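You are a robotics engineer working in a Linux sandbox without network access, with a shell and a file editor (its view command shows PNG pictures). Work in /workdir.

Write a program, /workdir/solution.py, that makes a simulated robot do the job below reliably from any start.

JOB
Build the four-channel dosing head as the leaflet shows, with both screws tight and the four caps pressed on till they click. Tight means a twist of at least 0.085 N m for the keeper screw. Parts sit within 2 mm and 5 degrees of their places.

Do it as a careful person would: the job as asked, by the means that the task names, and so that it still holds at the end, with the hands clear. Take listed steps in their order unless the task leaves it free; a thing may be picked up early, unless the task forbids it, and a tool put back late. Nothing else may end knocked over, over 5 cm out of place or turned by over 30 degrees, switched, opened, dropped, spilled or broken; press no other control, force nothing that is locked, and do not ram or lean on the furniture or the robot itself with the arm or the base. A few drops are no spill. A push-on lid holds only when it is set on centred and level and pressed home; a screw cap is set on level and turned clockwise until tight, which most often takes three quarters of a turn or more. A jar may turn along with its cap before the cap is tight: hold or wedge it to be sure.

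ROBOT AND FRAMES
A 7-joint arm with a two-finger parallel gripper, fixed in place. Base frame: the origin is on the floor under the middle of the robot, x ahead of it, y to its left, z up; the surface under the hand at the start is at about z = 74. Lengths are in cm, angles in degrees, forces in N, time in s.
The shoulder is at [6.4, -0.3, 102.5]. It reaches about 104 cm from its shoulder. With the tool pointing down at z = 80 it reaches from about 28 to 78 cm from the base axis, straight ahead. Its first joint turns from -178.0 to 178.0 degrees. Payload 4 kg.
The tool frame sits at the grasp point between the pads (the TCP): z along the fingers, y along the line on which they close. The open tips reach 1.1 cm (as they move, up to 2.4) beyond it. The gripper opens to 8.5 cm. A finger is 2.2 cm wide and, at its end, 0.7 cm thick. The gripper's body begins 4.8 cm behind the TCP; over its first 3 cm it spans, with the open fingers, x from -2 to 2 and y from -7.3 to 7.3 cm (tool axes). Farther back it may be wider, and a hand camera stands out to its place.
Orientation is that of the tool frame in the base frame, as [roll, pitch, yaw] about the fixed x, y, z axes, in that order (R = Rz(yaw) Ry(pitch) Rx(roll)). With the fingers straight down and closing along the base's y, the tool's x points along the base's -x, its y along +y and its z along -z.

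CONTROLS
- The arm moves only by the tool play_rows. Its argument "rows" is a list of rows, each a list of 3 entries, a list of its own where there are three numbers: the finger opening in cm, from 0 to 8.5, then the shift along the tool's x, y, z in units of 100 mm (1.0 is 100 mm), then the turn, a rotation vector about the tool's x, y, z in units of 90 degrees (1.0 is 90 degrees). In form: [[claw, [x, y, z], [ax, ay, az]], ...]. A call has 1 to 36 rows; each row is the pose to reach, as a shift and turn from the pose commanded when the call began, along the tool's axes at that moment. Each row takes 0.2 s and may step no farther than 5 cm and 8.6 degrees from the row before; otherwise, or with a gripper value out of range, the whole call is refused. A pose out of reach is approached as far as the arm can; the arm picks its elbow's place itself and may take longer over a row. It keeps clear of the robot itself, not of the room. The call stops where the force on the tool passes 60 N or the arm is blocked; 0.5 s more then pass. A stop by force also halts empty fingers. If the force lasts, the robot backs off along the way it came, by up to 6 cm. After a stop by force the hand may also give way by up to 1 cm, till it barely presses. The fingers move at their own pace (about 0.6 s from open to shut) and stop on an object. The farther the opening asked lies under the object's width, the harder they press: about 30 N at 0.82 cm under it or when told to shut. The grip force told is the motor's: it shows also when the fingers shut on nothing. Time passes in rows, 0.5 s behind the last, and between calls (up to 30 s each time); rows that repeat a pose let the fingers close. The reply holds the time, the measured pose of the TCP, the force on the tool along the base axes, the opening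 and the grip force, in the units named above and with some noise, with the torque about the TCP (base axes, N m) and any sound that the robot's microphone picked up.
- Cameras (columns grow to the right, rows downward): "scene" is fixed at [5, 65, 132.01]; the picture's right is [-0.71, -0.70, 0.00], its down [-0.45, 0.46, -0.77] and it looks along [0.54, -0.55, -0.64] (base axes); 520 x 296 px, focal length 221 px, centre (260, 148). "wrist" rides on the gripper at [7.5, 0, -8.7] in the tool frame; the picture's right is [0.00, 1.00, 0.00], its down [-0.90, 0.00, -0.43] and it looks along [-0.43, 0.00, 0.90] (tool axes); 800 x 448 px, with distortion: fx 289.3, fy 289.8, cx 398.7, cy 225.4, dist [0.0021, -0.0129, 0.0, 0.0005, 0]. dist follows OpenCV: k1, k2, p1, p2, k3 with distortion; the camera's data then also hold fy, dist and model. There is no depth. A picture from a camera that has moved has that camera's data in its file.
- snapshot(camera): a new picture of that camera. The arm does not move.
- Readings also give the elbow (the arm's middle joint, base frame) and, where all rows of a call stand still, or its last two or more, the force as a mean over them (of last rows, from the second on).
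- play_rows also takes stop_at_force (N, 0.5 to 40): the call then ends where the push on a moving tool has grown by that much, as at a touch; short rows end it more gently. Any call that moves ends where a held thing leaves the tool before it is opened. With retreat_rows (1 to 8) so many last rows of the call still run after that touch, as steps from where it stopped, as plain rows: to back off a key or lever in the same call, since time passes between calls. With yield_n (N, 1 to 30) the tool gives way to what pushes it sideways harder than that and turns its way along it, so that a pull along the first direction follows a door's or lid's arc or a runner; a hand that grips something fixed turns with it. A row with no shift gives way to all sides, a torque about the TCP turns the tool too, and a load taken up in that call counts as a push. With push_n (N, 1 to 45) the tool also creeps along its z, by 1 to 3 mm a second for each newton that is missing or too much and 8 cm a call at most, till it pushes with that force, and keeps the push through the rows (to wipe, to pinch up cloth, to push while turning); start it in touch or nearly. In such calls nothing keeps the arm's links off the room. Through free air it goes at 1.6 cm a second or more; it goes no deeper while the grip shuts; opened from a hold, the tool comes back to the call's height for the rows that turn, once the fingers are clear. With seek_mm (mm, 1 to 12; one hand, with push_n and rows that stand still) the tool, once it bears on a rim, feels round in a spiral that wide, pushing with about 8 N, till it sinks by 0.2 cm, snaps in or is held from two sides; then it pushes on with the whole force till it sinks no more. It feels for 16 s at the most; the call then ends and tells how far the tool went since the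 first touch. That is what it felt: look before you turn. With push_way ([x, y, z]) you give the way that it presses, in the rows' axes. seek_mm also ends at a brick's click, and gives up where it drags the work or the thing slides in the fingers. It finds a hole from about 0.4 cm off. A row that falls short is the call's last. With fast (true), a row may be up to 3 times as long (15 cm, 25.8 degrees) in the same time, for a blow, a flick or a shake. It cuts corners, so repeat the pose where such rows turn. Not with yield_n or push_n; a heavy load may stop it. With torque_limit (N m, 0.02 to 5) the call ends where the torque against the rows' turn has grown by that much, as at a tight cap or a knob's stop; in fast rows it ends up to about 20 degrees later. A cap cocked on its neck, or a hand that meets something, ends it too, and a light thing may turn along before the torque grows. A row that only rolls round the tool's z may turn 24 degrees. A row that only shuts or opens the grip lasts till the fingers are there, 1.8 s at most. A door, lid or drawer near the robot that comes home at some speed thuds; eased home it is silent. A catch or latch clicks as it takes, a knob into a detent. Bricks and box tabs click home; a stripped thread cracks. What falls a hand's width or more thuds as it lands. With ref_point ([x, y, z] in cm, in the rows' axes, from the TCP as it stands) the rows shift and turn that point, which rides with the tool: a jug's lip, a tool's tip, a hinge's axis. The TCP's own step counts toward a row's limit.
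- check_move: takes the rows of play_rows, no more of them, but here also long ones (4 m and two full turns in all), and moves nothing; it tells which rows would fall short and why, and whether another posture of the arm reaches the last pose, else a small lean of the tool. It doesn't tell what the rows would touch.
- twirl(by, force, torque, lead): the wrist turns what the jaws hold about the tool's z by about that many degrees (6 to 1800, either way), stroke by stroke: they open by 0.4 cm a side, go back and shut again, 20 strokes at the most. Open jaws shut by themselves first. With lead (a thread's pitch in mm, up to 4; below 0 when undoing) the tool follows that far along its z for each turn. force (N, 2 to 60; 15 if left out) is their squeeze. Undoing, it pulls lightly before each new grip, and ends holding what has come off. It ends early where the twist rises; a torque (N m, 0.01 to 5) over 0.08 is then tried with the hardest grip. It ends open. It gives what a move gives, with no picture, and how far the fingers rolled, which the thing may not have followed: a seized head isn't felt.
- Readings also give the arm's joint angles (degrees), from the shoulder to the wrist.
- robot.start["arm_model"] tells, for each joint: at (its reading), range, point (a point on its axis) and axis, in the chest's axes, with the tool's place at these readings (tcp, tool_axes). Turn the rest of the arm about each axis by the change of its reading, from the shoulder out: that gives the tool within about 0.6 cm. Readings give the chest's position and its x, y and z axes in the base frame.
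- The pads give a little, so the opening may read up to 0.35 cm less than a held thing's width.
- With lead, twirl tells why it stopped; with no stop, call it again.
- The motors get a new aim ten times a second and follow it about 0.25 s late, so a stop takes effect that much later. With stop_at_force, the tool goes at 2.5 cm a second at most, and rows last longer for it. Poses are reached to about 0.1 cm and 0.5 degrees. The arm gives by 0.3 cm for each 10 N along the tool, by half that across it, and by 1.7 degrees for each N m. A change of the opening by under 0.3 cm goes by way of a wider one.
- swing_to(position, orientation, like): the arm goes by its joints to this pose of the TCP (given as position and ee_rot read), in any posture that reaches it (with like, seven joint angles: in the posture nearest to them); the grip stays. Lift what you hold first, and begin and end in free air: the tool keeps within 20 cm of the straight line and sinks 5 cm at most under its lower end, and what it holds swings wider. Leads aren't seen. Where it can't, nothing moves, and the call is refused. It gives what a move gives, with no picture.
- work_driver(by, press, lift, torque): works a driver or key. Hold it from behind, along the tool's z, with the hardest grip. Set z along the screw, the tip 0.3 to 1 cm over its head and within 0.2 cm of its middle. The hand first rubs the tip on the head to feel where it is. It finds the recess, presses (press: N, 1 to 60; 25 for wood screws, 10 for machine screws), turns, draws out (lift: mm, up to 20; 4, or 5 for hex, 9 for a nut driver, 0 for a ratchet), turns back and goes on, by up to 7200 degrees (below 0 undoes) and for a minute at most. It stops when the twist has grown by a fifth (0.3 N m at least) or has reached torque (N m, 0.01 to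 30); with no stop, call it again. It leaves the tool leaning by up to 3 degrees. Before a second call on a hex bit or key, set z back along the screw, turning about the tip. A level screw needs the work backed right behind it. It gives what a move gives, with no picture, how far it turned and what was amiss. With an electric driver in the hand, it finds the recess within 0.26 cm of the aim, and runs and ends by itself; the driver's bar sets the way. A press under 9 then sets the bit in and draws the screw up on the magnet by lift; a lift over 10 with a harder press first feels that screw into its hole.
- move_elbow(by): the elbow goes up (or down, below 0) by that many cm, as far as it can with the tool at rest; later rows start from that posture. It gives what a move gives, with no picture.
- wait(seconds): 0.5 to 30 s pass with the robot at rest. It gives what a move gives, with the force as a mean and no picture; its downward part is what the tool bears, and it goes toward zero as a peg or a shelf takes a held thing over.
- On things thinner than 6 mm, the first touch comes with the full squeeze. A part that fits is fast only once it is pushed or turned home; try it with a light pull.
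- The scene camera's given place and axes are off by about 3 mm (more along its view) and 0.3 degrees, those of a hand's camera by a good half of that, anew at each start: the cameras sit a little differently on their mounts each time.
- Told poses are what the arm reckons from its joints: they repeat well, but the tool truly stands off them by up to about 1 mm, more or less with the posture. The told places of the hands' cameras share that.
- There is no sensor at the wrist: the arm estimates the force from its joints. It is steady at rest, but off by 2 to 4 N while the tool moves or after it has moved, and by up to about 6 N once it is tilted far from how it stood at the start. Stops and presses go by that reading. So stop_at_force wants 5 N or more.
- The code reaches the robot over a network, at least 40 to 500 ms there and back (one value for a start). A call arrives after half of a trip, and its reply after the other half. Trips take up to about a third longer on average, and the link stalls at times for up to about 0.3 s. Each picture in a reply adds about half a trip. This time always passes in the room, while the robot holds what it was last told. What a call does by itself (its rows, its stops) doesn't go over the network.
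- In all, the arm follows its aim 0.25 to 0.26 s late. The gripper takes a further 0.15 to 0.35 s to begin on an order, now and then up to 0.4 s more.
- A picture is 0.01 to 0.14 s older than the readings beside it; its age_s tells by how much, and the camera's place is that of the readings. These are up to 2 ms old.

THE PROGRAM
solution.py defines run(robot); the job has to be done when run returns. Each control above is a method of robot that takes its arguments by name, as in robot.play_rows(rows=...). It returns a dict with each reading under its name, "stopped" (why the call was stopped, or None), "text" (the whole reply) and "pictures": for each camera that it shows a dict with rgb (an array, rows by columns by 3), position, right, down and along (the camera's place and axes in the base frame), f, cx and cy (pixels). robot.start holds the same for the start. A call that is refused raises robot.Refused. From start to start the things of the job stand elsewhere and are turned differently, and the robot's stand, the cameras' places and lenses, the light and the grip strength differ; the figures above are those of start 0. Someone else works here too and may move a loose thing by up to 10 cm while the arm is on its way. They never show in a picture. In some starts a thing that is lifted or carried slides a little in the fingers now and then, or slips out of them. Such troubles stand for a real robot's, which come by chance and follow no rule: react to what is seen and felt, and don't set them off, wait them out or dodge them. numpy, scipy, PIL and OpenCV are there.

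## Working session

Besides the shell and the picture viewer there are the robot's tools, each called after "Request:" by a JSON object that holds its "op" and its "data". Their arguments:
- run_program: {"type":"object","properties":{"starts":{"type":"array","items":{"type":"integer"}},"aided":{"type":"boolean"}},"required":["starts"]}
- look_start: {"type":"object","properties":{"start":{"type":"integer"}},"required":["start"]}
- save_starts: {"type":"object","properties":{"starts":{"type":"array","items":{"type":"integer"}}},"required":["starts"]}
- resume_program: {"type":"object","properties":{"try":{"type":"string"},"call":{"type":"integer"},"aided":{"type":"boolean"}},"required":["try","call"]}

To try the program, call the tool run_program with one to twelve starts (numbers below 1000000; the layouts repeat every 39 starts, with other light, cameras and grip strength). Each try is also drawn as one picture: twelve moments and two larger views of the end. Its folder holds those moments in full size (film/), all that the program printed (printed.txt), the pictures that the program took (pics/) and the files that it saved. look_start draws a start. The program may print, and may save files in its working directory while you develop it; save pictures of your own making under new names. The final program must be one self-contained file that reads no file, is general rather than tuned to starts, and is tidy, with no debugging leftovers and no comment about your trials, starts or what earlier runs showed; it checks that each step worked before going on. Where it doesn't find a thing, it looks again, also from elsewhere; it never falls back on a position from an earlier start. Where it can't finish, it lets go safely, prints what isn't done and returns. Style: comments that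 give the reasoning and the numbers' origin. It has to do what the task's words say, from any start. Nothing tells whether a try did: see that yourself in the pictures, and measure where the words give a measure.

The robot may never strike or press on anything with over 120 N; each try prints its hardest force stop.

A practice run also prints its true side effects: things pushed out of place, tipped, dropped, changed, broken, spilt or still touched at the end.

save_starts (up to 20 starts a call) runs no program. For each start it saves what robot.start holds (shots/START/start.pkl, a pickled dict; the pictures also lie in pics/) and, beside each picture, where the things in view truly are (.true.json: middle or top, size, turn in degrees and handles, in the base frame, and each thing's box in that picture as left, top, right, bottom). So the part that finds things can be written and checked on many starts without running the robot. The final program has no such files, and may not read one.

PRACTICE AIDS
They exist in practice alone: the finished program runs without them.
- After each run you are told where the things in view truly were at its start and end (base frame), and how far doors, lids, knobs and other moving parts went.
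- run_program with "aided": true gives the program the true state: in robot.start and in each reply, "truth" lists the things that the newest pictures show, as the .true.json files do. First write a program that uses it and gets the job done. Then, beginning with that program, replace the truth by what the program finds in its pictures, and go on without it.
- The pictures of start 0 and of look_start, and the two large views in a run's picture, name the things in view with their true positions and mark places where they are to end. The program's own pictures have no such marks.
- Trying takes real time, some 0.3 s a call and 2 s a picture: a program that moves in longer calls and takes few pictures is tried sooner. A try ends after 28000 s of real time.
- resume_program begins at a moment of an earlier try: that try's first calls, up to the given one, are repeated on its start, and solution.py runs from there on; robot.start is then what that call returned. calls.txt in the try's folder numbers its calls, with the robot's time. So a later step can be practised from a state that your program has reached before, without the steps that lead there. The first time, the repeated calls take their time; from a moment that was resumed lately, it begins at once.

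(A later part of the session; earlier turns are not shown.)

Request:
{"op": "run_program", "data": {"starts": [100,101,102,103,104,105,106,107,108,109]}}

```text
start 100: the program ran to its end; ended at 1585 s after 474 calls; force stops 0; side effects: none; picture: runs/027_start100/film.png
truly, at the start (base frame, cm): wide syringe barrel middle [36.0, 61.4, 78.2], turned -47.0 degrees; wide plunger middle [60.3, 37.9, 78.6], turned -54.0 degrees; narrow syringe barrel middle [30.8, 67.0, 78.2], turned -47.0 degrees; narrow plunger middle [55.8, 44.0, 78.6], turned -54.0 degrees; narrow syringe barrel middle [33.4, 64.2, 78.2], turned -47.0 degrees; narrow plunger middle [58.0, 40.9, 78.6], turned -54.0 degrees; wide syringe barrel middle [38.6, 58.6, 78.2], turned -47.0 degrees; wide plunger middle [62.5, 34.8, 78.6], turned -54.0 degrees; keeper plate middle [15.6, 71.1, 74.3], turned 47.0 degrees; drive bar middle [37.4, 30.5, 75.7], turned -49.0 degrees; retaining cap middle [52.4, 16.3, 74.7], turned -4.0 degrees; retaining cap middle [72.1, 27.5, 74.7], turned -154.0 degrees; retaining cap middle [45.9, 50.5, 74.7], turned -38.0 degrees; keeper screw middle [20.4, 46.8, 75.0], turned 20.0 degrees; plate rest middle [24.4, 56.2, 74.6], turned -45.0 degrees; head stand middle [41.4, 41.4, 81.8], turned -45.0 degrees
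truly, at the end (base frame, cm): keeper plate middle [41.3, 41.4, 83.8], turned 135.0 degrees; drive bar middle [41.4, 41.4, 86.6], turned -45.0 degrees; retaining cap middle [38.2, 44.6, 87.9], turned 95.0 degrees; retaining cap middle [44.5, 38.3, 87.9], turned 159.0 degrees; retaining cap middle [40.3, 42.5, 87.9], turned 32.0 degrees; retaining cap middle [42.4, 40.4, 87.9], turned -139.0 degrees; head stand middle [41.4, 41.4, 81.8], turned -45.0 degrees; green hex driver middle [57.9, 26.2, 79.7], turned 37.0 degrees; plate rest middle [37.4, 30.5, 74.6], turned -49.0 degrees; plunger holder middle [59.1, 39.4, 75.9], turned -54.0 degrees; screw holder middle [55.5, 29.4, 75.7], turned -53.0 degrees; leaflet middle [63.2, 63.6, 87.3], turned -41.0 degrees; barrel holder middle [34.7, 62.8, 76.5], turned -47.0 degrees; plate rest middle [24.4, 56.2, 74.6], turned -45.0 degrees

start 101: the program ran to its end; ended at 1491 s after 404 calls; force stops 1, the hardest at 60 N; side effects: head screw holder tipped; head screw holder was pushed out of place; head screw holder is still touched; head driver is still touched; head screw holder does not stay where it was left; picture: runs/027_start101/film.png
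truly, at the start (base frame, cm): wide syringe barrel middle [57.7, 27.2, 78.2], turned -75.0 degrees; wide plunger middle [60.0, -22.9, 78.6], turned -55.0 degrees; narrow syringe barrel middle [55.7, 34.5, 78.2], turned -75.0 degrees; narrow plunger middle [55.6, -16.6, 78.6], turned -55.0 degrees; narrow syringe barrel middle [56.7, 30.9, 78.2], turned -75.0 degrees; narrow plunger middle [57.8, -19.8, 78.6], turned -55.0 degrees; wide syringe barrel middle [58.7, 23.5, 78.2], turned -75.0 degrees; wide plunger middle [62.2, -26.0, 78.6], turned -55.0 degrees; keeper plate middle [44.2, 32.7, 74.9], turned 103.0 degrees; drive bar middle [35.8, 1.5, 75.7], turned -76.0 degrees; retaining cap middle [58.7, -33.7, 74.7], turned -108.0 degrees; retaining cap middle [44.6, -31.4, 74.7], turned -82.0 degrees; retaining cap middle [35.0, -22.6, 74.7], turned 158.0 degrees; retaining cap middle [29.5, -3.7, 74.7], turned 70.0 degrees; keeper screw middle [44.8, -8.6, 75.0], turned -113.0 degrees; keeper screw middle [34.2, -13.2, 75.0], turned -164.0 degrees
truly, at the end (base frame, cm): wide syringe barrel middle [48.4, 0.5, 81.0], turned -46.0 degrees; wide plunger middle [60.0, -22.9, 78.6], turned -55.0 degrees; narrow syringe barrel middle [48.4, 6.5, 81.1], turned -106.0 degrees; narrow syringe barrel middle [48.5, 3.5, 81.0], turned -117.0 degrees; wide syringe barrel middle [48.5, 9.5, 81.1], turned -92.0 degrees; wide plunger middle [62.2, -26.0, 78.6], turned -55.0 degrees; keeper plate middle [48.4, 5.1, 83.9], turned 90.0 degrees; drive bar middle [35.8, 1.5, 75.7], turned -76.0 degrees; retaining cap middle [58.7, -33.7, 74.7], turned -108.0 degrees; retaining cap middle [35.0, -22.6, 74.7], turned 158.0 degrees; retaining cap middle [29.5, -3.7, 74.7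], turned 70.0 degrees; keeper screw middle [48.5, -1.9, 84.0], turned 8.0 degrees; keeper screw middle [48.5, 11.9, 83.6], turned -28.0 degrees; green hex driver middle [43.5, -36.2, 120.2], turned 104.0 degrees; screw holder middle [48.3, -34.9, 117.9], turned -169.0 degrees
Trying again: a move fell short: stopped in row 15: the force on the tool passed its limit at 60 N (the readings are from after the stop); the commanded pose is now the measured one
Trying again: the hex driver cannot be brought to its place in this grip
Trying again: the hex driver cannot be brought to its place in this grip
Trying again: the hex driver cannot be brought to its place in this grip
Trying again: the hex driver cannot be brought to its place in this grip
Trying again: the hex driver cannot be brought to its place in this grip
Trying again: the hex driver cannot be brought to its place in this grip
Trying again: the hex driver cannot be brought to its place in this grip
Trying again: the hex driver cannot be brought to its place in this grip
Stopped because the hex driver cannot be brought to its place in this grip. Not done: tightening, plunger 1, plunger 2, plunger 3, plunger 4, drive bar, cap 1, cap 2, cap 3, cap 4.
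Trying again: the hex driver cannot be brought to its place in this grip
Trying again: the hex driver cannot be brought to its place in this grip
Trying again: the hex driver cannot be brought to its place in this grip
Trying again: the hex driver cannot be brought to its place in this grip
Trying again: the hex driver cannot be brought to its place in this grip
Trying again: the hex driver cannot be brought to its place in this grip
Trying again: the hex driver cannot be brought to its place in this grip
Trying again: the hex driver cannot be brought to its place in this grip
Trying again: the hex driver cannot be brought to its place in this grip
The hand could not be withdrawn: the hex driver cannot be brought to its place in this grip

start 102: the program ran to its end; ended at 2612 s after 666 calls; force stops 0; side effects: none; picture: runs/027_start102/film.png
truly, at the start (base frame, cm): wide syringe barrel middle [50.8, 50.2, 78.2], turned -48.0 degrees; wide plunger middle [78.4, 19.0, 78.6], turned -18.0 degrees; narrow syringe barrel middle [45.7, 55.9, 78.2], turned -48.0 degrees; narrow plunger middle [71.2, 21.3, 78.6], turned -18.0 degrees; narrow syringe barrel middle [48.2, 53.0, 78.2], turned -48.0 degrees; narrow plunger middle [74.8, 20.2, 78.6], turned -18.0 degrees; wide syringe barrel middle [53.3, 47.4, 78.2], turned -48.0 degrees; wide plunger middle [82.0, 17.8, 78.6], turned -18.0 degrees; keeper plate middle [26.9, 38.9, 74.3], turned -58.0 degrees; drive bar middle [40.3, 22.0, 75.7], turned -41.0 degrees; retaining cap middle [50.8, 18.2, 74.7], turned -142.0 degrees; retaining cap middle [52.6, 5.7, 74.7], turned -16.0 degrees; retaining cap middle [69.7, 30.4, 74.7], turned 148.0 degrees; keeper screw middle [43.7, 25.5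, 75.0], turned -147.0 degrees; keeper screw middle [67.5, 25.6, 75.0], turned -26.0 degrees; plate rest middle [35.0, 45.6, 74.6], turned -45.0 degrees
truly, at the end (base frame, cm): keeper plate middle [51.9, 30.7, 83.8], turned 134.0 degrees; drive bar middle [51.9, 30.8, 86.6], turned -45.0 degrees; retaining cap middle [50.9, 31.8, 87.9], turned -77.0 degrees; retaining cap middle [48.8, 33.9, 87.9], turned 154.0 degrees; retaining cap middle [55.1, 27.6, 87.9], turned -52.0 degrees; retaining cap middle [53.0, 29.7, 87.9], turned 88.0 degrees; head stand middle [51.9, 30.8, 81.8], turned -45.0 degrees; green hex driver middle [68.8, 8.0, 79.7], turned 63.0 degrees; plate rest middle [40.3, 22.1, 74.6], turned -41.0 degrees; screw holder middle [65.4, 9.9, 75.7], turned -28.0 degrees; plunger holder middle [76.6, 19.6, 75.9], turned -18.0 degrees; barrel holder middle [49.5, 51.6, 76.5], turned -48.0 degrees; leaflet middle [77.9, 49.7, 87.3], turned -38.0 degrees; plate rest middle [35.0, 45.6, 74.6], turned -45.0 degrees
Trying again: the driver does not take hold of the screw

start 103: the program ran to its end; ended at 2031 s after 525 calls; force stops 0; side effects: none; picture: runs/027_start103/film.png
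truly, at the start (base frame, cm): wide syringe barrel middle [36.1, 51.5, 78.2], turned -53.0 degrees; wide plunger middle [68.7, 17.9, 78.6], turned -49.0 degrees; narrow syringe barrel middle [31.5, 57.5, 78.2], turned -53.0 degrees; narrow plunger middle [63.7, 23.6, 78.6], turned -49.0 degrees; narrow syringe barrel middle [33.8, 54.5, 78.2], turned -53.0 degrees; narrow plunger middle [66.2, 20.8, 78.6], turned -49.0 degrees; wide syringe barrel middle [38.3, 48.4, 78.2], turned -53.0 degrees; wide plunger middle [71.2, 15.0, 78.6], turned -49.0 degrees; keeper plate middle [25.0, 38.4, 74.6], turned -134.0 degrees; drive bar middle [34.3, 23.1, 75.7], turned -65.0 degrees; retaining cap middle [53.1, 38.6, 74.7], turned 129.0 degrees; retaining cap middle [54.2, 20.3, 74.7], turned -1.0 degrees; plate rest middle [27.9, 45.6, 74.6], turned -45.0 degrees; barrel holder middle [34.9, 53.0, 76.5], turned -53.0 degrees
truly, at the end (base frame, cm): keeper plate middle [44.9, 30.7, 83.8], turned 134.0 degrees; drive bar middle [44.9, 30.7, 86.6], turned 135.0 degrees; retaining cap middle [46.0, 29.7, 87.9], turned 115.0 degrees; retaining cap middle [43.9, 31.8, 87.9], turned 64.0 degrees; retaining cap middle [41.7, 33.9, 87.9], turned -105.0 degrees; retaining cap middle [48.1, 27.6, 87.9], turned -83.0 degrees; head stand middle [44.9, 30.7, 81.8], turned -45.0 degrees; green hex driver middle [62.0, 8.5, 79.7], turned 47.0 degrees; plate rest middle [34.3, 23.0, 74.6], turned -65.0 degrees; plunger holder middle [67.4, 19.3, 75.9], turned -49.0 degrees; screw holder middle [59.1, 11.2, 75.7], turned -43.0 degrees; leaflet middle [67.9, 50.0, 87.3], turned -50.0 degrees; barrel holder middle [34.9, 52.9, 76.5], turned -53.0 degrees; plate rest middle [27.9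, 45.6, 74.6], turned -45.0 degrees

start 104: the program ran to its end; ended at 3342 s after 971 calls; force stops 0; side effects: none; picture: runs/027_start104/film.png
truly, at the start (base frame, cm): wide syringe barrel middle [41.3, 55.4, 78.2], turned -46.0 degrees; wide plunger middle [66.1, 18.5, 78.6], turned -44.0 degrees; narrow syringe barrel middle [36.0, 60.9, 78.2], turned -46.0 degrees; narrow plunger middle [60.6, 23.7, 78.6], turned -44.0 degrees; narrow syringe barrel middle [38.6, 58.1, 78.2], turned -46.0 degrees; narrow plunger middle [63.3, 21.1, 78.6], turned -44.0 degrees; wide syringe barrel middle [43.9, 52.6, 78.2], turned -46.0 degrees; wide plunger middle [68.8, 15.8, 78.6], turned -44.0 degrees; keeper plate middle [16.2, 43.9, 74.3], turned 174.0 degrees; drive bar middle [32.4, 25.1, 75.7], turned -41.0 degrees; retaining cap middle [31.4, 16.3, 74.7], turned -50.0 degrees; retaining cap middle [64.6, 32.2, 74.7], turned 58.0 degrees; retaining cap middle [40.3, 9.3, 74.7], turned -82.0 degrees; keeper screw middle [51.0, 47.3, 75.0], turned -174.0 degrees; keeper screw middle [53.2, 43.0, 75.0], turned 31.0 degrees; head stand middle [41.4, 34.3, 81.8], turned -45.0 degrees
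truly, at the end (base frame, cm): keeper plate middle [41.3, 34.2, 83.8], turned 135.0 degrees; drive bar middle [41.3, 34.3, 86.6], turned -45.0 degrees; retaining cap middle [40.3, 35.3, 87.9], turned -74.0 degrees; retaining cap middle [44.6, 31.1, 87.9], turned 22.0 degrees; retaining cap middle [42.4, 33.2, 87.9], turned -159.0 degrees; head stand middle [41.3, 34.2, 81.8], turned -45.0 degrees; green hex driver middle [50.8, 11.7, 79.7], turned 52.0 degrees; plate rest middle [32.4, 25.1, 74.6], turned -41.0 degrees; screw holder middle [47.0, 13.0, 75.7], turned -19.0 degrees; plunger holder middle [64.6, 20.1, 75.9], turned -44.0 degrees; leaflet middle [63.2, 56.9, 87.3], turned -51.0 degrees; barrel holder middle [39.8, 56.8, 76.5], turned -47.0 degrees; plate rest middle [24.4, 49.1, 74.6], turned -45.0 degrees
Trying again: the part slipped out of the fingers
Trying again: the part slipped out of the fingers
Trying again: the blue plunger first had to be pushed out of a tight place
Trying again: the blue plunger first had to be pushed out of a tight place
Trying again: the blue plunger first had to be pushed out of a tight place
Trying again: the blue plunger first had to be pushed out of a tight place
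Trying again: the blue plunger first had to be pushed out of a tight place

start 105: the program ran to its end; ended at 1122 s after 290 calls; force stops 0; side effects: none; picture: runs/027_start105/film.png
truly, at the start (base frame, cm): wide syringe barrel middle [37.1, 50.5, 78.2], turned -40.0 degrees; wide plunger middle [70.3, 17.2, 78.6], turned -60.0 degrees; narrow syringe barrel middle [31.2, 55.4, 78.2], turned -40.0 degrees; narrow plunger middle [66.5, 23.8, 78.6], turned -60.0 degrees; narrow syringe barrel middle [34.1, 52.9, 78.2], turned -40.0 degrees; narrow plunger middle [68.4, 20.5, 78.6], turned -60.0 degrees; wide syringe barrel middle [40.0, 48.0, 78.2], turned -40.0 degrees; wide plunger middle [72.2, 13.9, 78.6], turned -60.0 degrees; keeper plate middle [40.0, 68.8, 74.3], turned -53.0 degrees; drive bar middle [37.8, 23.4, 75.7], turned -37.0 degrees; retaining cap middle [45.9, 8.5, 74.7], turned -109.0 degrees; retaining cap middle [33.4, 16.7, 74.7], turned 146.0 degrees; retaining cap middle [56.7, 33.8, 74.7], turned 2.0 degrees; keeper screw middle [50.7, 37.7, 75.0], turned 107.0 degrees; green hex driver middle [60.4, 4.4, 79.7], turned 47.0 degrees; head stand middle [44.9, 30.8, 81.8], turned -45.0 degrees
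truly, at the end (base frame, cm): wide syringe barrel middle [48.1, 27.6, 81.0], turned -30.0 degrees; wide plunger middle [70.3, 17.2, 78.6], turned -60.0 degrees; narrow syringe barrel middle [43.9, 31.8, 81.0], turned 171.0 degrees; narrow plunger middle [66.5, 23.8, 78.6], turned -60.0 degrees; narrow syringe barrel middle [46.0, 29.7, 81.0], turned 157.0 degrees; narrow plunger middle [68.4, 20.5, 78.6], turned -60.0 degrees; wide syringe barrel middle [41.8, 33.9, 81.0], turned -74.0 degrees; wide plunger middle [72.2, 13.9, 78.6], turned -60.0 degrees; keeper plate middle [44.9, 30.8, 83.9], turned 136.0 degrees; drive bar middle [37.8, 23.4, 75.7], turned -37.0 degrees; retaining cap middle [45.9, 8.5, 74.7], turned -109.0 degrees; retaining cap middle [33.4, 16.7, 74.7], turned 146.0 degrees; retaining cap middle [67.6, 4.3, 74.7], turned -87.0 degrees; retaining cap middle [56.7, 33.8, 74.7], turned 2.0 degrees; keeper screw middle [40.0, 35.7, 83.6], turned 112.0 degrees; green hex driver middle [60.5, 4.4, 79.7], turned 48.0 degrees
Stopped because a screw turns without tightening. Not done: tightening, plunger 1, plunger 2, plunger 3, plunger 4, drive bar, cap 1, cap 2, cap 3, cap 4.

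start 106: the program ran to its end; ended at 2563 s after 622 calls; force stops 0; side effects: none; picture: runs/027_start106/film.png
truly, at the start (base frame, cm): wide syringe barrel middle [59.0, 14.4, 78.2], turned -72.0 degrees; wide plunger middle [54.8, -35.4, 78.6], turned -95.0 degrees; narrow syringe barrel middle [56.6, 21.6, 78.2], turned -72.0 degrees; narrow plunger middle [55.5, -27.9, 78.6], turned -95.0 degrees; narrow syringe barrel middle [57.8, 18.0, 78.2], turned -72.0 degrees; narrow plunger middle [55.2, -31.7, 78.6], turned -95.0 degrees; wide plunger middle [54.5, -39.2, 78.6], turned -95.0 degrees; keeper plate middle [40.6, 11.1, 74.6], turned 163.0 degrees; drive bar middle [35.1, -9.7, 75.7], turned -97.0 degrees; retaining cap middle [64.1, -27.6, 74.7], turned -45.0 degrees; retaining cap middle [29.0, -21.6, 74.7], turned 159.0 degrees; keeper screw middle [31.2, -25.1, 75.0], turned -162.0 degrees; keeper screw middle [44.1, -46.6, 75.0], turned -13.0 degrees; green hex driver middle [42.5, -37.7, 79.7], turned -14.0 degrees; screw holder middle [43.6, -33.8, 75.7], turned -104.0 degrees; plunger holder middle [55.0, -33.5, 75.9], turned -95.0 degrees
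truly, at the end (base frame, cm): keeper plate middle [48.4, -9.9, 83.8], turned 90.0 degrees; drive bar middle [48.5, -10.0, 86.6], turned 90.0 degrees; retaining cap middle [48.5, -11.4, 87.9], turned -79.0 degrees; retaining cap middle [48.5, -14.5, 87.9], turned -79.0 degrees; retaining cap middle [48.5, -5.5, 87.9], turned 30.0 degrees; retaining cap middle [48.5, -8.5, 87.9], turned -111.0 degrees; head stand middle [48.5, -10.0, 81.8], turned -90.0 degrees; green hex driver middle [42.8, -37.1, 79.7], turned -14.0 degrees; plate rest middle [35.1, -9.7, 74.6], turned -97.0 degrees; plunger holder middle [55.0, -33.5, 75.9], turned -95.0 degrees; screw holder middle [43.7, -33.2, 75.7], turned -105.0 degrees; leaflet middle [81.4, -17.2, 87.3], turned -95.0 degrees; plate rest middle [47.0, 12.5, 74.6], turned -90.0 degrees; barrel holder middle [58.4, 16.2, 76.5], turned -72.0 degrees
Trying again: the driver does not take hold of the screw

start 107: the program ran to its end; ended at 2351 s after 565 calls; force stops 0; side effects: none; picture: runs/027_start107/film.png
truly, at the start (base frame, cm): wide syringe barrel middle [38.2, 52.0, 78.2], turned -37.0 degrees; wide plunger middle [69.9, 16.1, 78.6], turned -47.0 degrees; narrow syringe barrel middle [32.1, 56.6, 78.2], turned -37.0 degrees; narrow plunger middle [64.6, 21.6, 78.6], turned -47.0 degrees; narrow syringe barrel middle [35.1, 54.3, 78.2], turned -37.0 degrees; narrow plunger middle [67.2, 18.8, 78.6], turned -47.0 degrees; wide syringe barrel middle [41.2, 49.8, 78.2], turned -37.0 degrees; wide plunger middle [72.5, 13.3, 78.6], turned -47.0 degrees; keeper plate middle [30.5, 33.4, 75.0], turned 31.0 degrees; drive bar middle [41.2, 18.7, 75.7], turned -43.0 degrees; retaining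 cap middle [39.2, 11.5, 74.7], turned 107.0 degrees; retaining cap middle [65.1, 36.5, 74.7], turned 57.0 degrees; retaining cap middle [43.4, 6.4, 74.7], turned 118.0 degrees; retaining cap middle [57.2, -6.3, 74.7], turned -170.0 degrees; keeper screw middle [63.5, 32.6, 75.0], turned -38.0 degrees; plate rest middle [31.5, 42.1, 74.6], turned -45.0 degrees
truly, at the end (base frame, cm): keeper plate middle [48.4, 27.2, 83.8], turned -45.0 degrees; drive bar middle [48.5, 27.3, 86.6], turned -45.0 degrees; retaining cap middle [45.3, 30.4, 87.9], turned 62.0 degrees; retaining cap middle [51.7, 24.1, 87.9], turned 37.0 degrees; retaining cap middle [49.5, 26.2, 87.9], turned 77.0 degrees; retaining cap middle [47.4, 28.3, 87.9], turned 171.0 degrees; head stand middle [48.4, 27.2, 81.8], turned -45.0 degrees; green hex driver middle [61.7, 4.6, 79.7], turned 16.0 degrees; plate rest middle [41.3, 18.7, 74.6], turned -43.0 degrees; plunger holder middle [68.5, 17.5, 75.9], turned -46.0 degrees; screw holder middle [60.6, 8.4, 75.7], turned -74.0 degrees; leaflet middle [76.7, 45.8, 87.3], turned -44.0 degrees; plate rest middle [31.4, 42.1, 74.6], turned -45.0 degrees; barrel holder middle [36.6, 53.1, 76.5], turned -36.0 degrees
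Trying again: the driver does not take hold of the screw

start 108: the program ran to its end; ended at 1631 s after 463 calls; force stops 0; side effects: none; picture: runs/027_start108/film.png
truly, at the start (base frame, cm): narrow syringe barrel middle [27.4, 60.5, 78.2], turned -62.0 degrees; narrow plunger middle [63.7, 26.2, 78.6], turned -60.0 degrees; narrow syringe barrel middle [29.2, 57.2, 78.2], turned -62.0 degrees; narrow plunger middle [65.6, 22.9, 78.6], turned -60.0 degrees; wide syringe barrel middle [32.8, 50.5, 78.2], turned -62.0 degrees; keeper plate middle [24.1, 40.6, 74.6], turned -137.0 degrees; drive bar middle [36.8, 22.6, 75.7], turned -45.0 degrees; retaining cap middle [28.3, 36.2, 74.7], turned -30.0 degrees; retaining cap middle [39.4, 11.7, 74.7], turned -87.0 degrees; retaining cap middle [72.5, -2.8, 74.7], turned 113.0 degrees; retaining cap middle [72.4, 4.4, 74.7], turned 9.0 degrees; keeper screw middle [46.1, 11.8, 75.0], turned 109.0 degrees; keeper screw middle [66.4, -4.6, 75.0], turned 172.0 degrees; green hex driver middle [62.0, 11.8, 79.7], turned 46.0 degrees; screw holder middle [59.2, 14.7, 75.7], turned -44.0 degrees; plate rest middle [36.8, 22.6, 74.6], turned -45.0 degrees
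truly, at the end (base frame, cm): keeper plate middle [45.0, 30.8, 83.8], turned 134.0 degrees; drive bar middle [45.0, 30.8, 86.6], turned -45.0 degrees; retaining cap middle [41.8, 34.0, 87.9], turned -120.0 degrees; retaining cap middle [46.1, 29.8, 87.9], turned -132.0 degrees; retaining cap middle [43.9, 31.9, 87.9], turned 83.0 degrees; retaining cap middle [48.2, 27.6, 87.9], turned -21.0 degrees; head stand middle [44.9, 30.8, 81.8], turned -45.0 degrees; green hex driver middle [62.1, 11.8, 79.7], turned 45.0 degrees; plate rest middle [36.8, 22.7, 74.6], turned -45.0 degrees; screw holder middle [59.2, 14.7, 75.7], turned -44.0 degrees; plunger holder middle [66.5, 21.3, 75.9], turned -61.0 degrees; leaflet middle [61.8, 58.6, 87.3], turned -54.0 degrees; plate rest middle [27.9, 45.6, 74.6], turned -45.0 degrees; barrel holder middle [30.1, 55.5, 76.5], turned -62.0 degrees

start 109: the program ran to its end; ended at 2861 s after 636 calls; force stops 0; side effects: none; picture: runs/027_start109/film.png
truly, at the start (base frame, cm): wide syringe barrel middle [45.7, 49.6, 78.2], turned -39.0 degrees; wide plunger middle [74.4, 20.7, 78.6], turned -51.0 degrees; narrow syringe barrel middle [39.8, 54.4, 78.2], turned -39.0 degrees; narrow syringe barrel middle [42.7, 52.0, 78.2], turned -39.0 degrees; narrow plunger middle [72.0, 23.7, 78.6], turned -51.0 degrees; wide syringe barrel middle [48.6, 47.2, 78.2], turned -39.0 degrees; wide plunger middle [76.8, 17.7, 78.6], turned -51.0 degrees; keeper plate middle [18.8, 42.5, 74.3], turned -42.0 degrees; drive bar middle [35.5, 26.6, 75.7], turned -42.0 degrees; retaining cap middle [58.8, 25.7, 74.7], turned 28.0 degrees; retaining cap middle [59.9, 30.1, 74.7], turned -67.0 degrees; retaining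 cap middle [56.5, 31.7, 74.7], turned 115.0 degrees; retaining cap middle [33.6, 14.4, 74.7], turned 133.0 degrees; keeper screw middle [73.5, 10.8, 75.0], turned 120.0 degrees; keeper screw middle [58.3, 0.5, 75.0], turned -64.0 degrees; green hex driver middle [59.2, 9.2, 79.7], turned 16.0 degrees
truly, at the end (base frame, cm): keeper plate middle [44.9, 30.8, 83.8], turned 135.0 degrees; drive bar middle [44.9, 30.8, 86.6], turned -45.0 degrees; retaining cap middle [43.9, 31.9, 87.9], turned -26.0 degrees; retaining cap middle [46.0, 29.8, 87.9], turned -117.0 degrees; retaining cap middle [48.2, 27.6, 87.9], turned 53.0 degrees; retaining cap middle [41.8, 33.9, 87.9], turned -22.0 degrees; head stand middle [44.9, 30.8, 81.8], turned -45.0 degrees; green hex driver middle [59.1, 9.1, 79.7], turned 16.0 degrees; plate rest middle [35.4, 26.5, 74.6], turned -42.0 degrees; screw holder middle [58.2, 13.1, 75.7], turned -74.0 degrees; barrel holder middle [44.2, 50.8, 76.5], turned -39.0 degrees; plunger holder middle [73.2, 22.2, 75.9], turned -51.0 degrees; leaflet middle [60.4, 57.9, 87.3], turned -45.0 degrees; plate rest middle [27.9, 45.6, 74.6], turned -45.0 degrees
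Trying again: the driver does not take hold of the screw
```

```bash
cd /workdir && cat src/k_build.py
```

```text
# ---------------------------------------------------------------- the build
TIGHT_SCREW = 1.5   # the top of a screw's head over the beam, when it bears on the level plate
PITCH = 0.1         # how far a screw sinks in a turn
TWIST = 0.15        # N m, well over the 0.085 asked for
ANY_YAW = range(0, 360, 5)


class Build(Retriever):
    def __init__(self, robot):
        super().__init__(robot)
        self.bit_at = None   # the screw that the driver's tip is at
        self.heads = dict.fromkeys(SCREW_HOLES, SCREW.seat)

    def persist(self, step, *arguments):
        """Do a step; after a trouble get clear and do it again."""
        trouble = None
        for _ in range(9):
            try:
                if trouble:
                    self.get_clear(isinstance(trouble, Blocked))
                return step(*arguments)
            except Trouble as latest:
                trouble = latest
                print("Trying again:", trouble)
                dbg("TROUBLE", trouble, self.hand.pose.p, self.hand.reply["joint angles"])  #dbg
        raise Unfinished(str(trouble))

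    def get_clear(self, untangle):
        hand, self.bit_at = self.hand, None
        self.astray = not hand.holding
        if self.stand is None:
            return
        ways = [UP * 3] + [-hand.pose.R[:, 2] * distance for distance in (3, 6, 9)]
        hand.feel(self.way_out(hand.pose, self.probes(), ways)[0], 0.4, 15)
        if untangle:
            # A swing may sink by 5 cm, so it starts that much above the height of travel.
            hand.feel(UP * max(self.bench.p[2] + TRAVEL + 5 - hand.pose.world(self.probes())[:, 2].min(), 0.5), 0.5, 15)
            pose = hand.within_reach(hand.pose)
            if hand.reaches(pose):
                hand.straighten(pose)

    def seat(self, x, z, stand=None):
        return (stand or self.stand) @ Frame([x, 0, z])

    def approach(self, place, height):
        """Bring the held part over a place on the stand; returns the place as it shows from there."""
        on_stand = self.stand.inverse() @ place
        for again in (False, True):
            over = self.pose_for(self.stand @ on_stand).shifted(UP * height)
            if over.R[2, 0] < -0.3:
                self.travel(over)   # the camera is beside the beam, too low to measure it
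                break
            # A slab would hide the beam: it is held to one side, with the camera over the beam's end.
            aside = 0 if self.kind.along == 2 else 2.5 * over.R[:, 1] + 1.5 * at_height(over.R[:, 0], 0)
            self.travel(over.shifted(aside))
            stand = self.stand_from_here()
            if stand:
                return stand @ on_stand
            if not again:
                self.relocate_stand()
        return self.stand @ on_stand

    def insert(self, kind, x, may_stay):
        """Fetch a part and let it go in its place."""
        if self.driver_home:   # it has been used to push the part free
            self.return_driver()
            self.astray = True
        self.destination, self.may_stay = self.seat(x, kind.seat), may_stay
        if not self.hand.holding:
            self.obtain(kind)
        if not self.hand.holding:
            return   # it has dropped into its place
        for again in (False, True):
            if again:
                self.relocate_stand()
            place = self.aim_at(self.seat(x, kind.seat), ANY_YAW if kind.round else (0, 180))
            if self.lower(self.approach(place, kind.stroke + 2.0)):
                self.hand.open(self.hand.gap + 0.9)   # there is little room between the channels
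                return
        self.lay_aside(standing=not kind.long)   # a new grip may do better
        raise Trouble("the %s would not go in" % kind.name)

    def press(self, x, height, gap, force):
        """Press on the stand's load with the fingertips; returns how far above a height over the beam they stop."""
        hand = self.hand
        hand.rise(4.0, 1.0)
        hand.opening = gap
        yaw = self.stand.yaw + 180 * (hand.pose.R[:, 0] @ self.stand.R[:, 0] < 0)
        self.travel(Frame(self.stand.world([x, 0, height + 1.9 + tip_reach(gap)]), tool_down(yaw)))
        hand.feel(-UP * 2.6, 0.08, force)
        proud = self.stand.local(hand.pose.world([0, 0, tip_reach(gap)]))[2] - height
        dbg("pressed", round(proud, 2), hand.reply["ft_force"], hand.clicked, "BIG" * int(abs(proud) > 0.2))  #dbg
        hand.rise(1.5, 0.5)
        return proud

    def mount(self, kind, x):
        """Put a part in, press it home and check its height by that touch."""
        dbg("== mount", kind.name, x)  #dbg
        self.tried = []
        for may_stay in (True, False, False):
            self.persist(self.insert, kind, x, may_stay)
            # Heights repeat to 0.15 cm; a part that is caught, or a cap that has not clicked, stands 0.5 cm proud.
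            proud = self.persist(self.press, x, kind.seat + kind.top, kind.touch_gap, kind.press)
            if proud > 0.3:
                proud = self.persist(self.press, x, kind.seat + kind.top, kind.touch_gap, 2 * kind.press)
            if abs(proud) <= 0.3:
                solids = [solid + [x, 0, kind.seat] for solid in kind.solids]
                self.mounted += solids
                self.add_to_stand(solids)
                for view in self.stock.views:
                    view.hide(self.on_stand(solids))
                truth(kind.name, self.seat(x, kind.seat), look=True)  #dbg
                return
            self.astray = True
        raise Unfinished("the %s does not sit right" % kind.name)

    def holster_driver(self, yaws):
        """Put the driver into its holder, turned from how it stood there by one of these yaws; returns its frame."""
        place = self.aim_at(self.driver_home, yaws)
        self.inspect_driver(self.pose_for(place))
        for _ in range(2):
            self.travel(self.pose_for(place).shifted(UP * (DRIVER.stroke + 2.0)))
            if self.lower(place):
                self.release(self.hand.gap)
                return place
        self.lay_aside(standing=False)   # a new grip may do better
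        raise Trouble("the driver would not go into its holder")

    def hold_driver(self, goal):
        """Have the driver well in the hand, along the tool's axis; one that has fallen or slid gets there by its holder."""
        self.destination, self.may_stay = self.driver_home, False
        for _ in range(4):
            if not self.hand.holding:
                self.obtain(DRIVER)
            if self.held.R[2, 2] < -0.99:
                self.driver_home = self.driver_home or self.source
                self.inspect_driver(goal)
                if tip_reach(DRIVER.width) - self.held.p[2] > 0.6 * DRIVER.depth:
                    return
            if self.driver_home is None:
                raise Unfinished("the driver is not in its holder")
            dbg("REGRIP")  #dbg
            self.astray = not self.pick(DRIVER, self.holster_driver(ANY_YAW))
        raise Trouble("the driver does not stay in the fingers")

    def leave_screw(self):
        if self.bit_at is not None:
            self.bit_at = None
            self.hand.rise(2.0, 0.5)

    def aim_driver(self, x, aside):
        """Bring the driver's tip just over a screw's head, as the camera shows it."""
        hand, R = self.hand, tool_down(self.stand.yaw + 90)
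        self.hold_driver(Frame(self.stand.world([x, 0, 12]), R))
        hand.call("move_elbow", by=30)
        tip, head = self.held.world(DRIVER.tip), self.seat(x, self.heads[x])
        self.travel(Frame(head.p + UP * 2.7 - R @ tip, R))
        head, agree = fit([hand.look()], head, SCREW.shape, (0.3, 0.3, 0, 0, 0, 0), (0.35, 0.2, 0.12))
        dbg("head", round(agree, 2), self.stand.local(head.p), "tip", tip)  #dbg
        if agree < GOOD_FIT:
            self.relocate_stand()
            raise Trouble("a screw's head does not show")
        hand.land(Frame(head.p + UP * 0.65 - R @ (tip + [aside, 0, 0]), R), tip)

    def drive(self, x, degrees):
        """Turn a screw by about so many degrees, or till it is tight. Returns how far it went."""
        hand, done = self.hand, 0
        asides = [0.0, 0.0, 0.12, -0.12]   # the tip is known least well along the pads
        while asides:
            if self.bit_at != x or angle(hand.pose.R[:, 2], -UP) > 1.8:   # a hex bit binds when it leans
                self.leave_screw()
                self.aim_driver(x, asides[0])
            self.bit_at = x
            # Press and lift are those for hex machine screws; undoing may take more twist than tightening did.
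            stopped = hand.call("work_driver", by=degrees - done, press=10, lift=5, torque=TWIST if degrees > 0 else 3 * TWIST)
            turned = np.copysign(max(abs(hand.reply["turned"]), 0 if stopped else 60), degrees)
            tight = "twist has grown" in (stopped or "")
            tip = self.stand.local((hand.pose @ self.held).world(DRIVER.tip))  #dbg
            self.heads[x] = TIGHT_SCREW if tight else max(self.heads[x] - PITCH * turned / 360, TIGHT_SCREW)
            done += turned
            dbg("drive", x, stopped, hand.reply["turned"], done, tip, yaw_and_lean(hand.pose.R)[1], np.round(hand.reply["joint angles"]))  #dbg
            truth("keeper", None, look=True)  #dbg
            if stopped and not tight:
                self.leave_screw()
                asides.pop(0)
            if tight or abs(done) > abs(degrees) - 90:
                return done
        raise Trouble("the driver does not take hold of the screw")

    def draw_down(self, x):
        """Turn a screw till it is tight; returns how far it went."""
        done = self.persist(self.drive, x, 3600)   # it has five or six turns to go
        if done > 3500:
            raise Unfinished("a screw turns without tightening")
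        return done

    def return_driver(self):
        """Leave the driver in its holder as it stood; its handle looks the same turned by half a turn."""
        self.leave_screw()
        if not (self.hand.holding and self.held.R[2, 2] < -0.99):
            self.hold_driver(Frame(self.driver_home.p, tool_down(self.hand.bearing(self.driver_home.p))))
        same_way = self.best_yaw(DRIVER, self.held, self.driver_home, (0,))[1] < np.inf
        self.holster_driver((0,) if same_way else (180,))
        truth("driver", self.driver_home, look=True)  #dbg
        self.driver_home = None

    def tighten(self):
        """Tighten both screws evenly, and check by their height that the twist came from their seating.

        The plate rocks on the outer flanges: a screw drawn down by itself lifts the far end eight times as much,
        and the other screw then locks there. So the first is eased again till the second is down too."""
        dbg("== driver")  #dbg
        first, second = SCREW_HOLES
        self.persist(self.drive, second, 500)   # its thread now holds the far end down
        self.draw_down(first)
        for _ in range(3):
            self.persist(self.drive, first, -200)
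            self.draw_down(second)
            self.draw_down(first)
            # Go over both again till one no longer moves.
            for x in (second, first, second):
                if self.draw_down(x) < 45:
                    break
            self.persist(self.return_driver)
            proud = {x: self.persist(self.press, x, TIGHT_SCREW, 0.0, 6) for x in SCREW_HOLES}
            first, second = sorted(proud, key=proud.get)
            if proud[second] < 0.15:
                return
            self.astray = True
        raise Unfinished("a screw will not go down")

    def steps(self):
        """The leaflet's steps in their order. Each stage begins with a survey that its parts are found in."""
        def stock():
            self.persist(self.take_stock)
            self.taken, self.astray = [], False

        def mounting(kind, x, what):
            return what, functools.partial(self.mount, kind, x)

        channels = list(zip(range(1, 5), CHANNELS, COLOURS))
        return ([(None, functools.partial(self.persist, self.calibrate)), (None, stock)]
                + [mounting(BARRELS[colour], x, "barrel %d" % n) for n, x, colour in channels]
                + [mounting(PLATE, 0, "keeper plate"), (None, stock)]
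                + [mounting(SCREW, x, "screw %d" % n) for n, x in enumerate(SCREW_HOLES, 1)]
                + [("tightening", self.tighten), (None, stock)]
                + [mounting(PLUNGERS[colour], x, "plunger %d" % n) for n, x, colour in channels]
                + [mounting(BAR, 0, "drive bar"), (None, stock)]
                + [mounting(CAP, x, "cap %d" % n) for n, x, _ in channels])

    def withdraw(self):
        """Leave the hand empty and well above the bench."""
        hand = self.hand
        if hand.holding and self.kind is DRIVER and self.driver_home:
            self.return_driver()
        elif hand.holding:
            self.lay_aside(standing=not self.kind.long)
        if self.stand:
            self.travel(hand.within_reach(Frame(at_height(hand.pose.p, self.bench.p[2] + 32), hand.pose.R)))


def run(robot):
    robot = Spy(robot)  #dbg
    build = Build(robot)
    steps = build.steps()
    try:
        while steps:
            steps[0][1]()
            steps.pop(0)
    except Unfinished as reason:
        print("Stopped because %s. Not done: %s." % (reason, ", ".join(what for what, _ in steps if what)))
        dbg("GAVE UP", reason)  #dbg
    try:
        build.persist(build.withdraw)
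    except Unfinished as reason:
        print("The hand could not be withdrawn:", reason)
```

```bash
cd /workdir && grep -n "" runs/027_start101/log.txt | sed -n '/screw 2/,$p' | cut -c1-220 | head -70; echo ......; grep -n "" runs/027_start105/log.txt | tail -45 | cut -c1-240
```

```text
......
61: 509 c185 p55  seek -0.12
62: 510 c186 p55  down -0.12 False
63: 524 c190 p55  pressed -0.01 [0.0, -0.1, 1.3] False 
64: 556 c208 p63  == mount screw -6.9
65: 556 c208 p63  grip (40, 0, 0.0) 3.568146035938966e-07
66: 564 c210 p64  above 1.0 [50.93 37.75 76.26] [0. 0. 0.] 
67: 573 c215 p65  gripped 0.96 [-0.02 -0.    1.65] [0.7, 0.6, 1.0]
68: 574 c216 p65  yaw 180 4.36
69: 580 c218 p66  stand 0.76 [-0.    0.08  0.  ] 0.04
70: 587 c220 p66  down 0.01 True 0
71: 599 c224 p66  pressed 0.02 [1.4, -1.2, 2.1] False 
72: 601 c225 p66  == mount screw 6.9
73: 601 c225 p66  grip (10, 14, 0.0) 1.3612368168156201
74: 607 c227 p67  above 1.0 [82.23 15.34 76.26] [0. 0. 0.] 
75: 615 c232 p68  gripped 0.96 [ 0.17 -0.    1.69] [0.5, -0.5, 1.4]
76: 616 c233 p68  yaw 180 0.57
77: 622 c235 p69  stand 1.0 [-0.08  0.04  0.  ] -0.26
78: 632 c238 p69  down -0.08 False 0
79: 645 c242 p69  pressed 0.03 [-0.7, 0.2, 1.6] False 
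80: 646 c243 p69  == driver
81: 646 c243 p69  grip (0, 0, 0.0) 0.08024123013248799
82: 652 c245 p70  above 0.94 [60.47  4.24 85.14] [ 0.   0.  47.4] 
83: 662 c250 p71  gripped 1.79 [-0.04 -0.    0.09] [1.9, 0.5, 2.0]
84: 668 c253 p72  inspected 0.79 [-0.17 -0.08 -0.23] [ 0.7 -1.4 -0.6]
85: 668 c253 p72  inspected 1.0 [-0.17 -0.08 -0.23] [ 0.7 -1.4 -0.6]
86: 672 c256 p73  head 1.0 [ 6.91 -0.01  2.  ] tip [ 0.03 -0.04 11.1 ]
87: 752 c259 p73  drive 6.9 None 302.0 302.0 [ 6.82 -0.06  2.11] [ 0.57 -0.73  0.  ] [  45.   31.   24.   82.  -13.   69. -174.]
88: 766 c260 p73  drive 6.9 None 197.0 499.0 [ 6.56 -0.15  1.57] [0.63 0.64 0.  ] [ 10.  35. -34.  80.  19.  71. -90.]
89: 772 c263 p74  inspected 0.93 [-0.01 -0.03 -0.  ] [-0.5  0.1  1. ]
90: 772 c263 p74  inspected 1.0 [-0.01 -0.03 -0.  ] [-0.5  0.1  1. ]
91: 778 c266 p75  head 1.0 [-6.92  0.02  2.  ] tip [ 0.01  0.08 11.1 ]
92: 843 c268 p75  drive -6.9 None 354.0 354.0 [-6.87  0.03  2.2 ] [-0.98 -1.02  0.  ] [  68.   31.   35.   84.  -17.   70. -174.]
93: 892 c269 p75  drive -6.9 None 817.0 1171.0 [-6.92  0.03  1.98] [ 0.22 -1.9   0.  ] [  54.   28.   10.   86.   -4.   65. -174.]
94: 902 c272 p76  inspected 0.9 [ 0.03 -0.03 -0.03] [ 0.  -0.   0.1]
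95: 902 c272 p76  inspected 1.0 [ 0.03 -0.03 -0.03] [ 0.  -0.   0.1]
96: 907 c275 p77  head 1.0 [-6.91  0.06  1.67] tip [ 0.05  0.1  11.13]
97: 961 c277 p77  drive -6.9 None 443.0 1614.0 [-7.12 -0.27  1.76] [-0.64 -0.19  0.  ] [  61.   30.   23.   84.  -11.   69. -174.]
98:1009 c278 p77  drive -6.9 None 817.0 2431.0 [-7.15  0.21  1.79] [ 0.62 -0.68  0.  ] [  46.   28.   -0.   84.    0.   66. -172.]
99:1062 c279 p77  drive -6.9 None 826.0 3257.0 [-7.35  1.06  1.09] [ 0.05 -1.3   0.  ] [  71.   33.   40.   84.  -21.   69. -174.]
100:1092 c280 p77  drive -6.9 None 342.0 3599.0 [-7.7   1.11  0.61] [-1.72  0.85  0.  ] [ 14.  52. -72.  78.  48.  85.  43.]
101:1092 c280 p77  GAVE UP a screw turns without tightening
102:1094 c281 p77  yaw 0 0.02
103:1099 c283 p78  inspected 0.95 [ 0.03  0.02 -0.06] [ 0.1 -0.3  0.1]
104:1099 c283 p78  inspected 1.0 [ 0.03  0.02 -0.06] [ 0.1 -0.3  0.1]
105:1115 c287 p78  down -0.27 False 0
```

```bash
cd /workdir && sed -n '/== driver/,$p' runs/027_start101/log.txt | cut -c1-260 | head -50; echo; sed -n '/== driver/,$p' runs/027_start105/log.txt | cut -c1-200 | grep '>' ; grep -n work_driver runs/027_start105/calls.txt | cut -c1-250
```

```text
 690 c233 p63  == driver
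 690 c233 p63  grip (0, 0, 0.0) 0.06276752235149628
 696 c235 p64  above 0.92 [ 44.78 -21.66  85.06] [0. 0. 9.] 
 706 c240 p65  gripped 1.79 [-0.01 -0.    0.13] [-1.0, 0.7, 0.0]
 712 c243 p66  inspected 0.94 [-0.15  0.05 -0.15] [ 0.1 -1.3 -0.5]
 712 c243 p66  inspected 1.0 [-0.15  0.05 -0.15] [ 0.1 -1.3 -0.5]
 716 c246 p67  head 1.0 [6.89 0.03 2.  ] tip [ 0.09 -0.07 11.06]
 790 c249 p67  drive 6.9 None 499.0 499.0 [7.01 0.29 2.64] [ 0.63 -1.92  0.  ] [ -17.   20.  -18.   98.    6.   61. -156.]
 799 c252 p68  inspected 0.95 [ 0.08 -0.02 -0.88] [-0.1  1.6 -0.1]
 799 c252 p68  inspected 1.0 [ 0.08 -0.02 -0.88] [-0.1  1.7 -0.1]
 799 c252 p68  REGRIP
 799 c252 p68  yaw 320 0.0
 802 c254 p69  inspected 0.97 [-0.05 -0.   -0.06] [-0.  -0.1  0.1]
 802 c254 p69  inspected 1.0 [-0.05 -0.   -0.06] [-0.  -0.1  0.1]
 819 c258 p69  down -0.23 False 0
 822 c260 p69  grip (0, 0, 0.0) 0.00014293150625495533
 826 c262 p70  above 0.9 [ 44.83 -21.82  85.04] [ -0.   -0.  -31.1] 
 839 c268 p71  gripped 1.79 [-0.01 -0.    0.18] [-1.4, 0.5, 0.3]
 844 c271 p72  inspected 0.96 [-0.1  -0.01 -0.18] [ 0.9  0.1 -0.3]
 844 c271 p72  inspected 1.0 [-0.1  -0.01 -0.18] [ 0.9  0.2 -0.3]
 851 c274 p73  head 1.0 [-6.91 -0.07  2.  ] tip [-0.11 -0.17 11.15]
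 919 c276 p73     > work_driver stopped: the bit has found no recess
 919 c276 p73  drive -6.9 the bit has found no recess 111.0 111.0 [-6.73  0.29  2.01] [-0.25 -0.26  0.  ] [ -23.   71. -111.   93.   69.  109.  117.]
 929 c280 p74  inspected 0.9 [ 0.09  0.03 -0.29] [-0.7  1.   0.1]
 929 c280 p74  inspected 1.0 [ 0.09  0.03 -0.29] [-0.8  1.   0.1]
 935 c283 p75  head 0.97 [-6.9  -0.05  1.97] tip [-0.21 -0.06 11.44]
 997 c286 p75  drive -6.9 None 665.0 776.0 [-6.81  0.13  2.11] [ 0.1  -0.01  0.  ] [  54.   30.   59.   96.  -27.   70. -174.]
1049 c287 p75  drive -6.9 None 566.0 1342.0 [-6.72  0.03  2.42] [-0.19 -0.21  0.  ] [  45.   25.   43.   95.  -18.   67. -174.]
1093 c288 p75     > work_driver stopped: the bit has found no recess
1093 c288 p75  drive -6.9 the bit has found no recess 224.0 1566.0 [-6.39 -0.06  2.37] [ 0.34 -0.38  0.  ] [ -10.   25.  -36.   94.   16.   65. -157.]
1100 c291 p76  inspected 0.82 [ 0.11  0.01 -0.87] [-0.7 -2.  -0.6]
1100 c291 p76  inspected 0.0 [ 0.11  0.01 -0.87] [-0.7 -2.  -0.6]
1100 c291 p76  REGRIP
1100 c291 p76  yaw 320 0.0
1104 c293 p77  inspected 0.87 [-0.05 -0.05 -0.2 ] [-1.2  2.5 -0. ]
1104 c293 p77  inspected 0.0 [-0.05 -0.05 -0.2 ] [-1.2  2.5 -0. ]
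1115 c296 p77  down 2.89 True 0
1132 c297 p77     > play_rows the tool went since the first touch: [0.03, -0.3, -0.12]
1132 c297 p77  seek 2.77
1134 c298 p77  down 2.75 True
1141 c299 p77     > play_rows the tool went since the first touch: [-0.09, -0.38, -3.01] / stopped in row 3: it sank and bears again, or is held from two sides; the commanded pose is now the measured one
1141 c299 p77  seek -0.25
1142 c300 p77  down -0.26 False
1145 c302 p77  grip (0, 0, 0.0) 0.00014293150625495533
1149 c304 p78  above 0.09 [ 44.86 -21.87  85.06] [ -0.   -0.  -31.9] 
1183 c321 p86  leads [([44.7, -23.4, 84.3], 0.46), ([45.0, -23.6, 84.3], 0.46)] 0
1183 c321 p86       ALL set()
1205 c327 p89  examined 0.45 3 [ 45.   -21.66  84.7 ] [0.38 0.66 0.65] [0.11 0.   0.   0.45 0.3 ]
1205 c327 p89  snatch 0.03 (-119.77775349317157, array([0., 0., 0.])) 5.98 [-0.  -0.  -1.1] [-0. -0.  6.] [-30.  32.   0. 103.   0.  45. -90.]
1240 c332 p89  snatched 6.05 [-0.4, 0.8, 2.0]

259:259 752.0 s work_driver
260:260 766.6 s work_driver
268:268 843.9 s work_driver
269:269 892.8 s work_driver
277:277 961.4 s work_driver
278:278 1009.5 s work_driver
279:279 1062.3 s work_driver
280:280 1092.8 s work_driver
```

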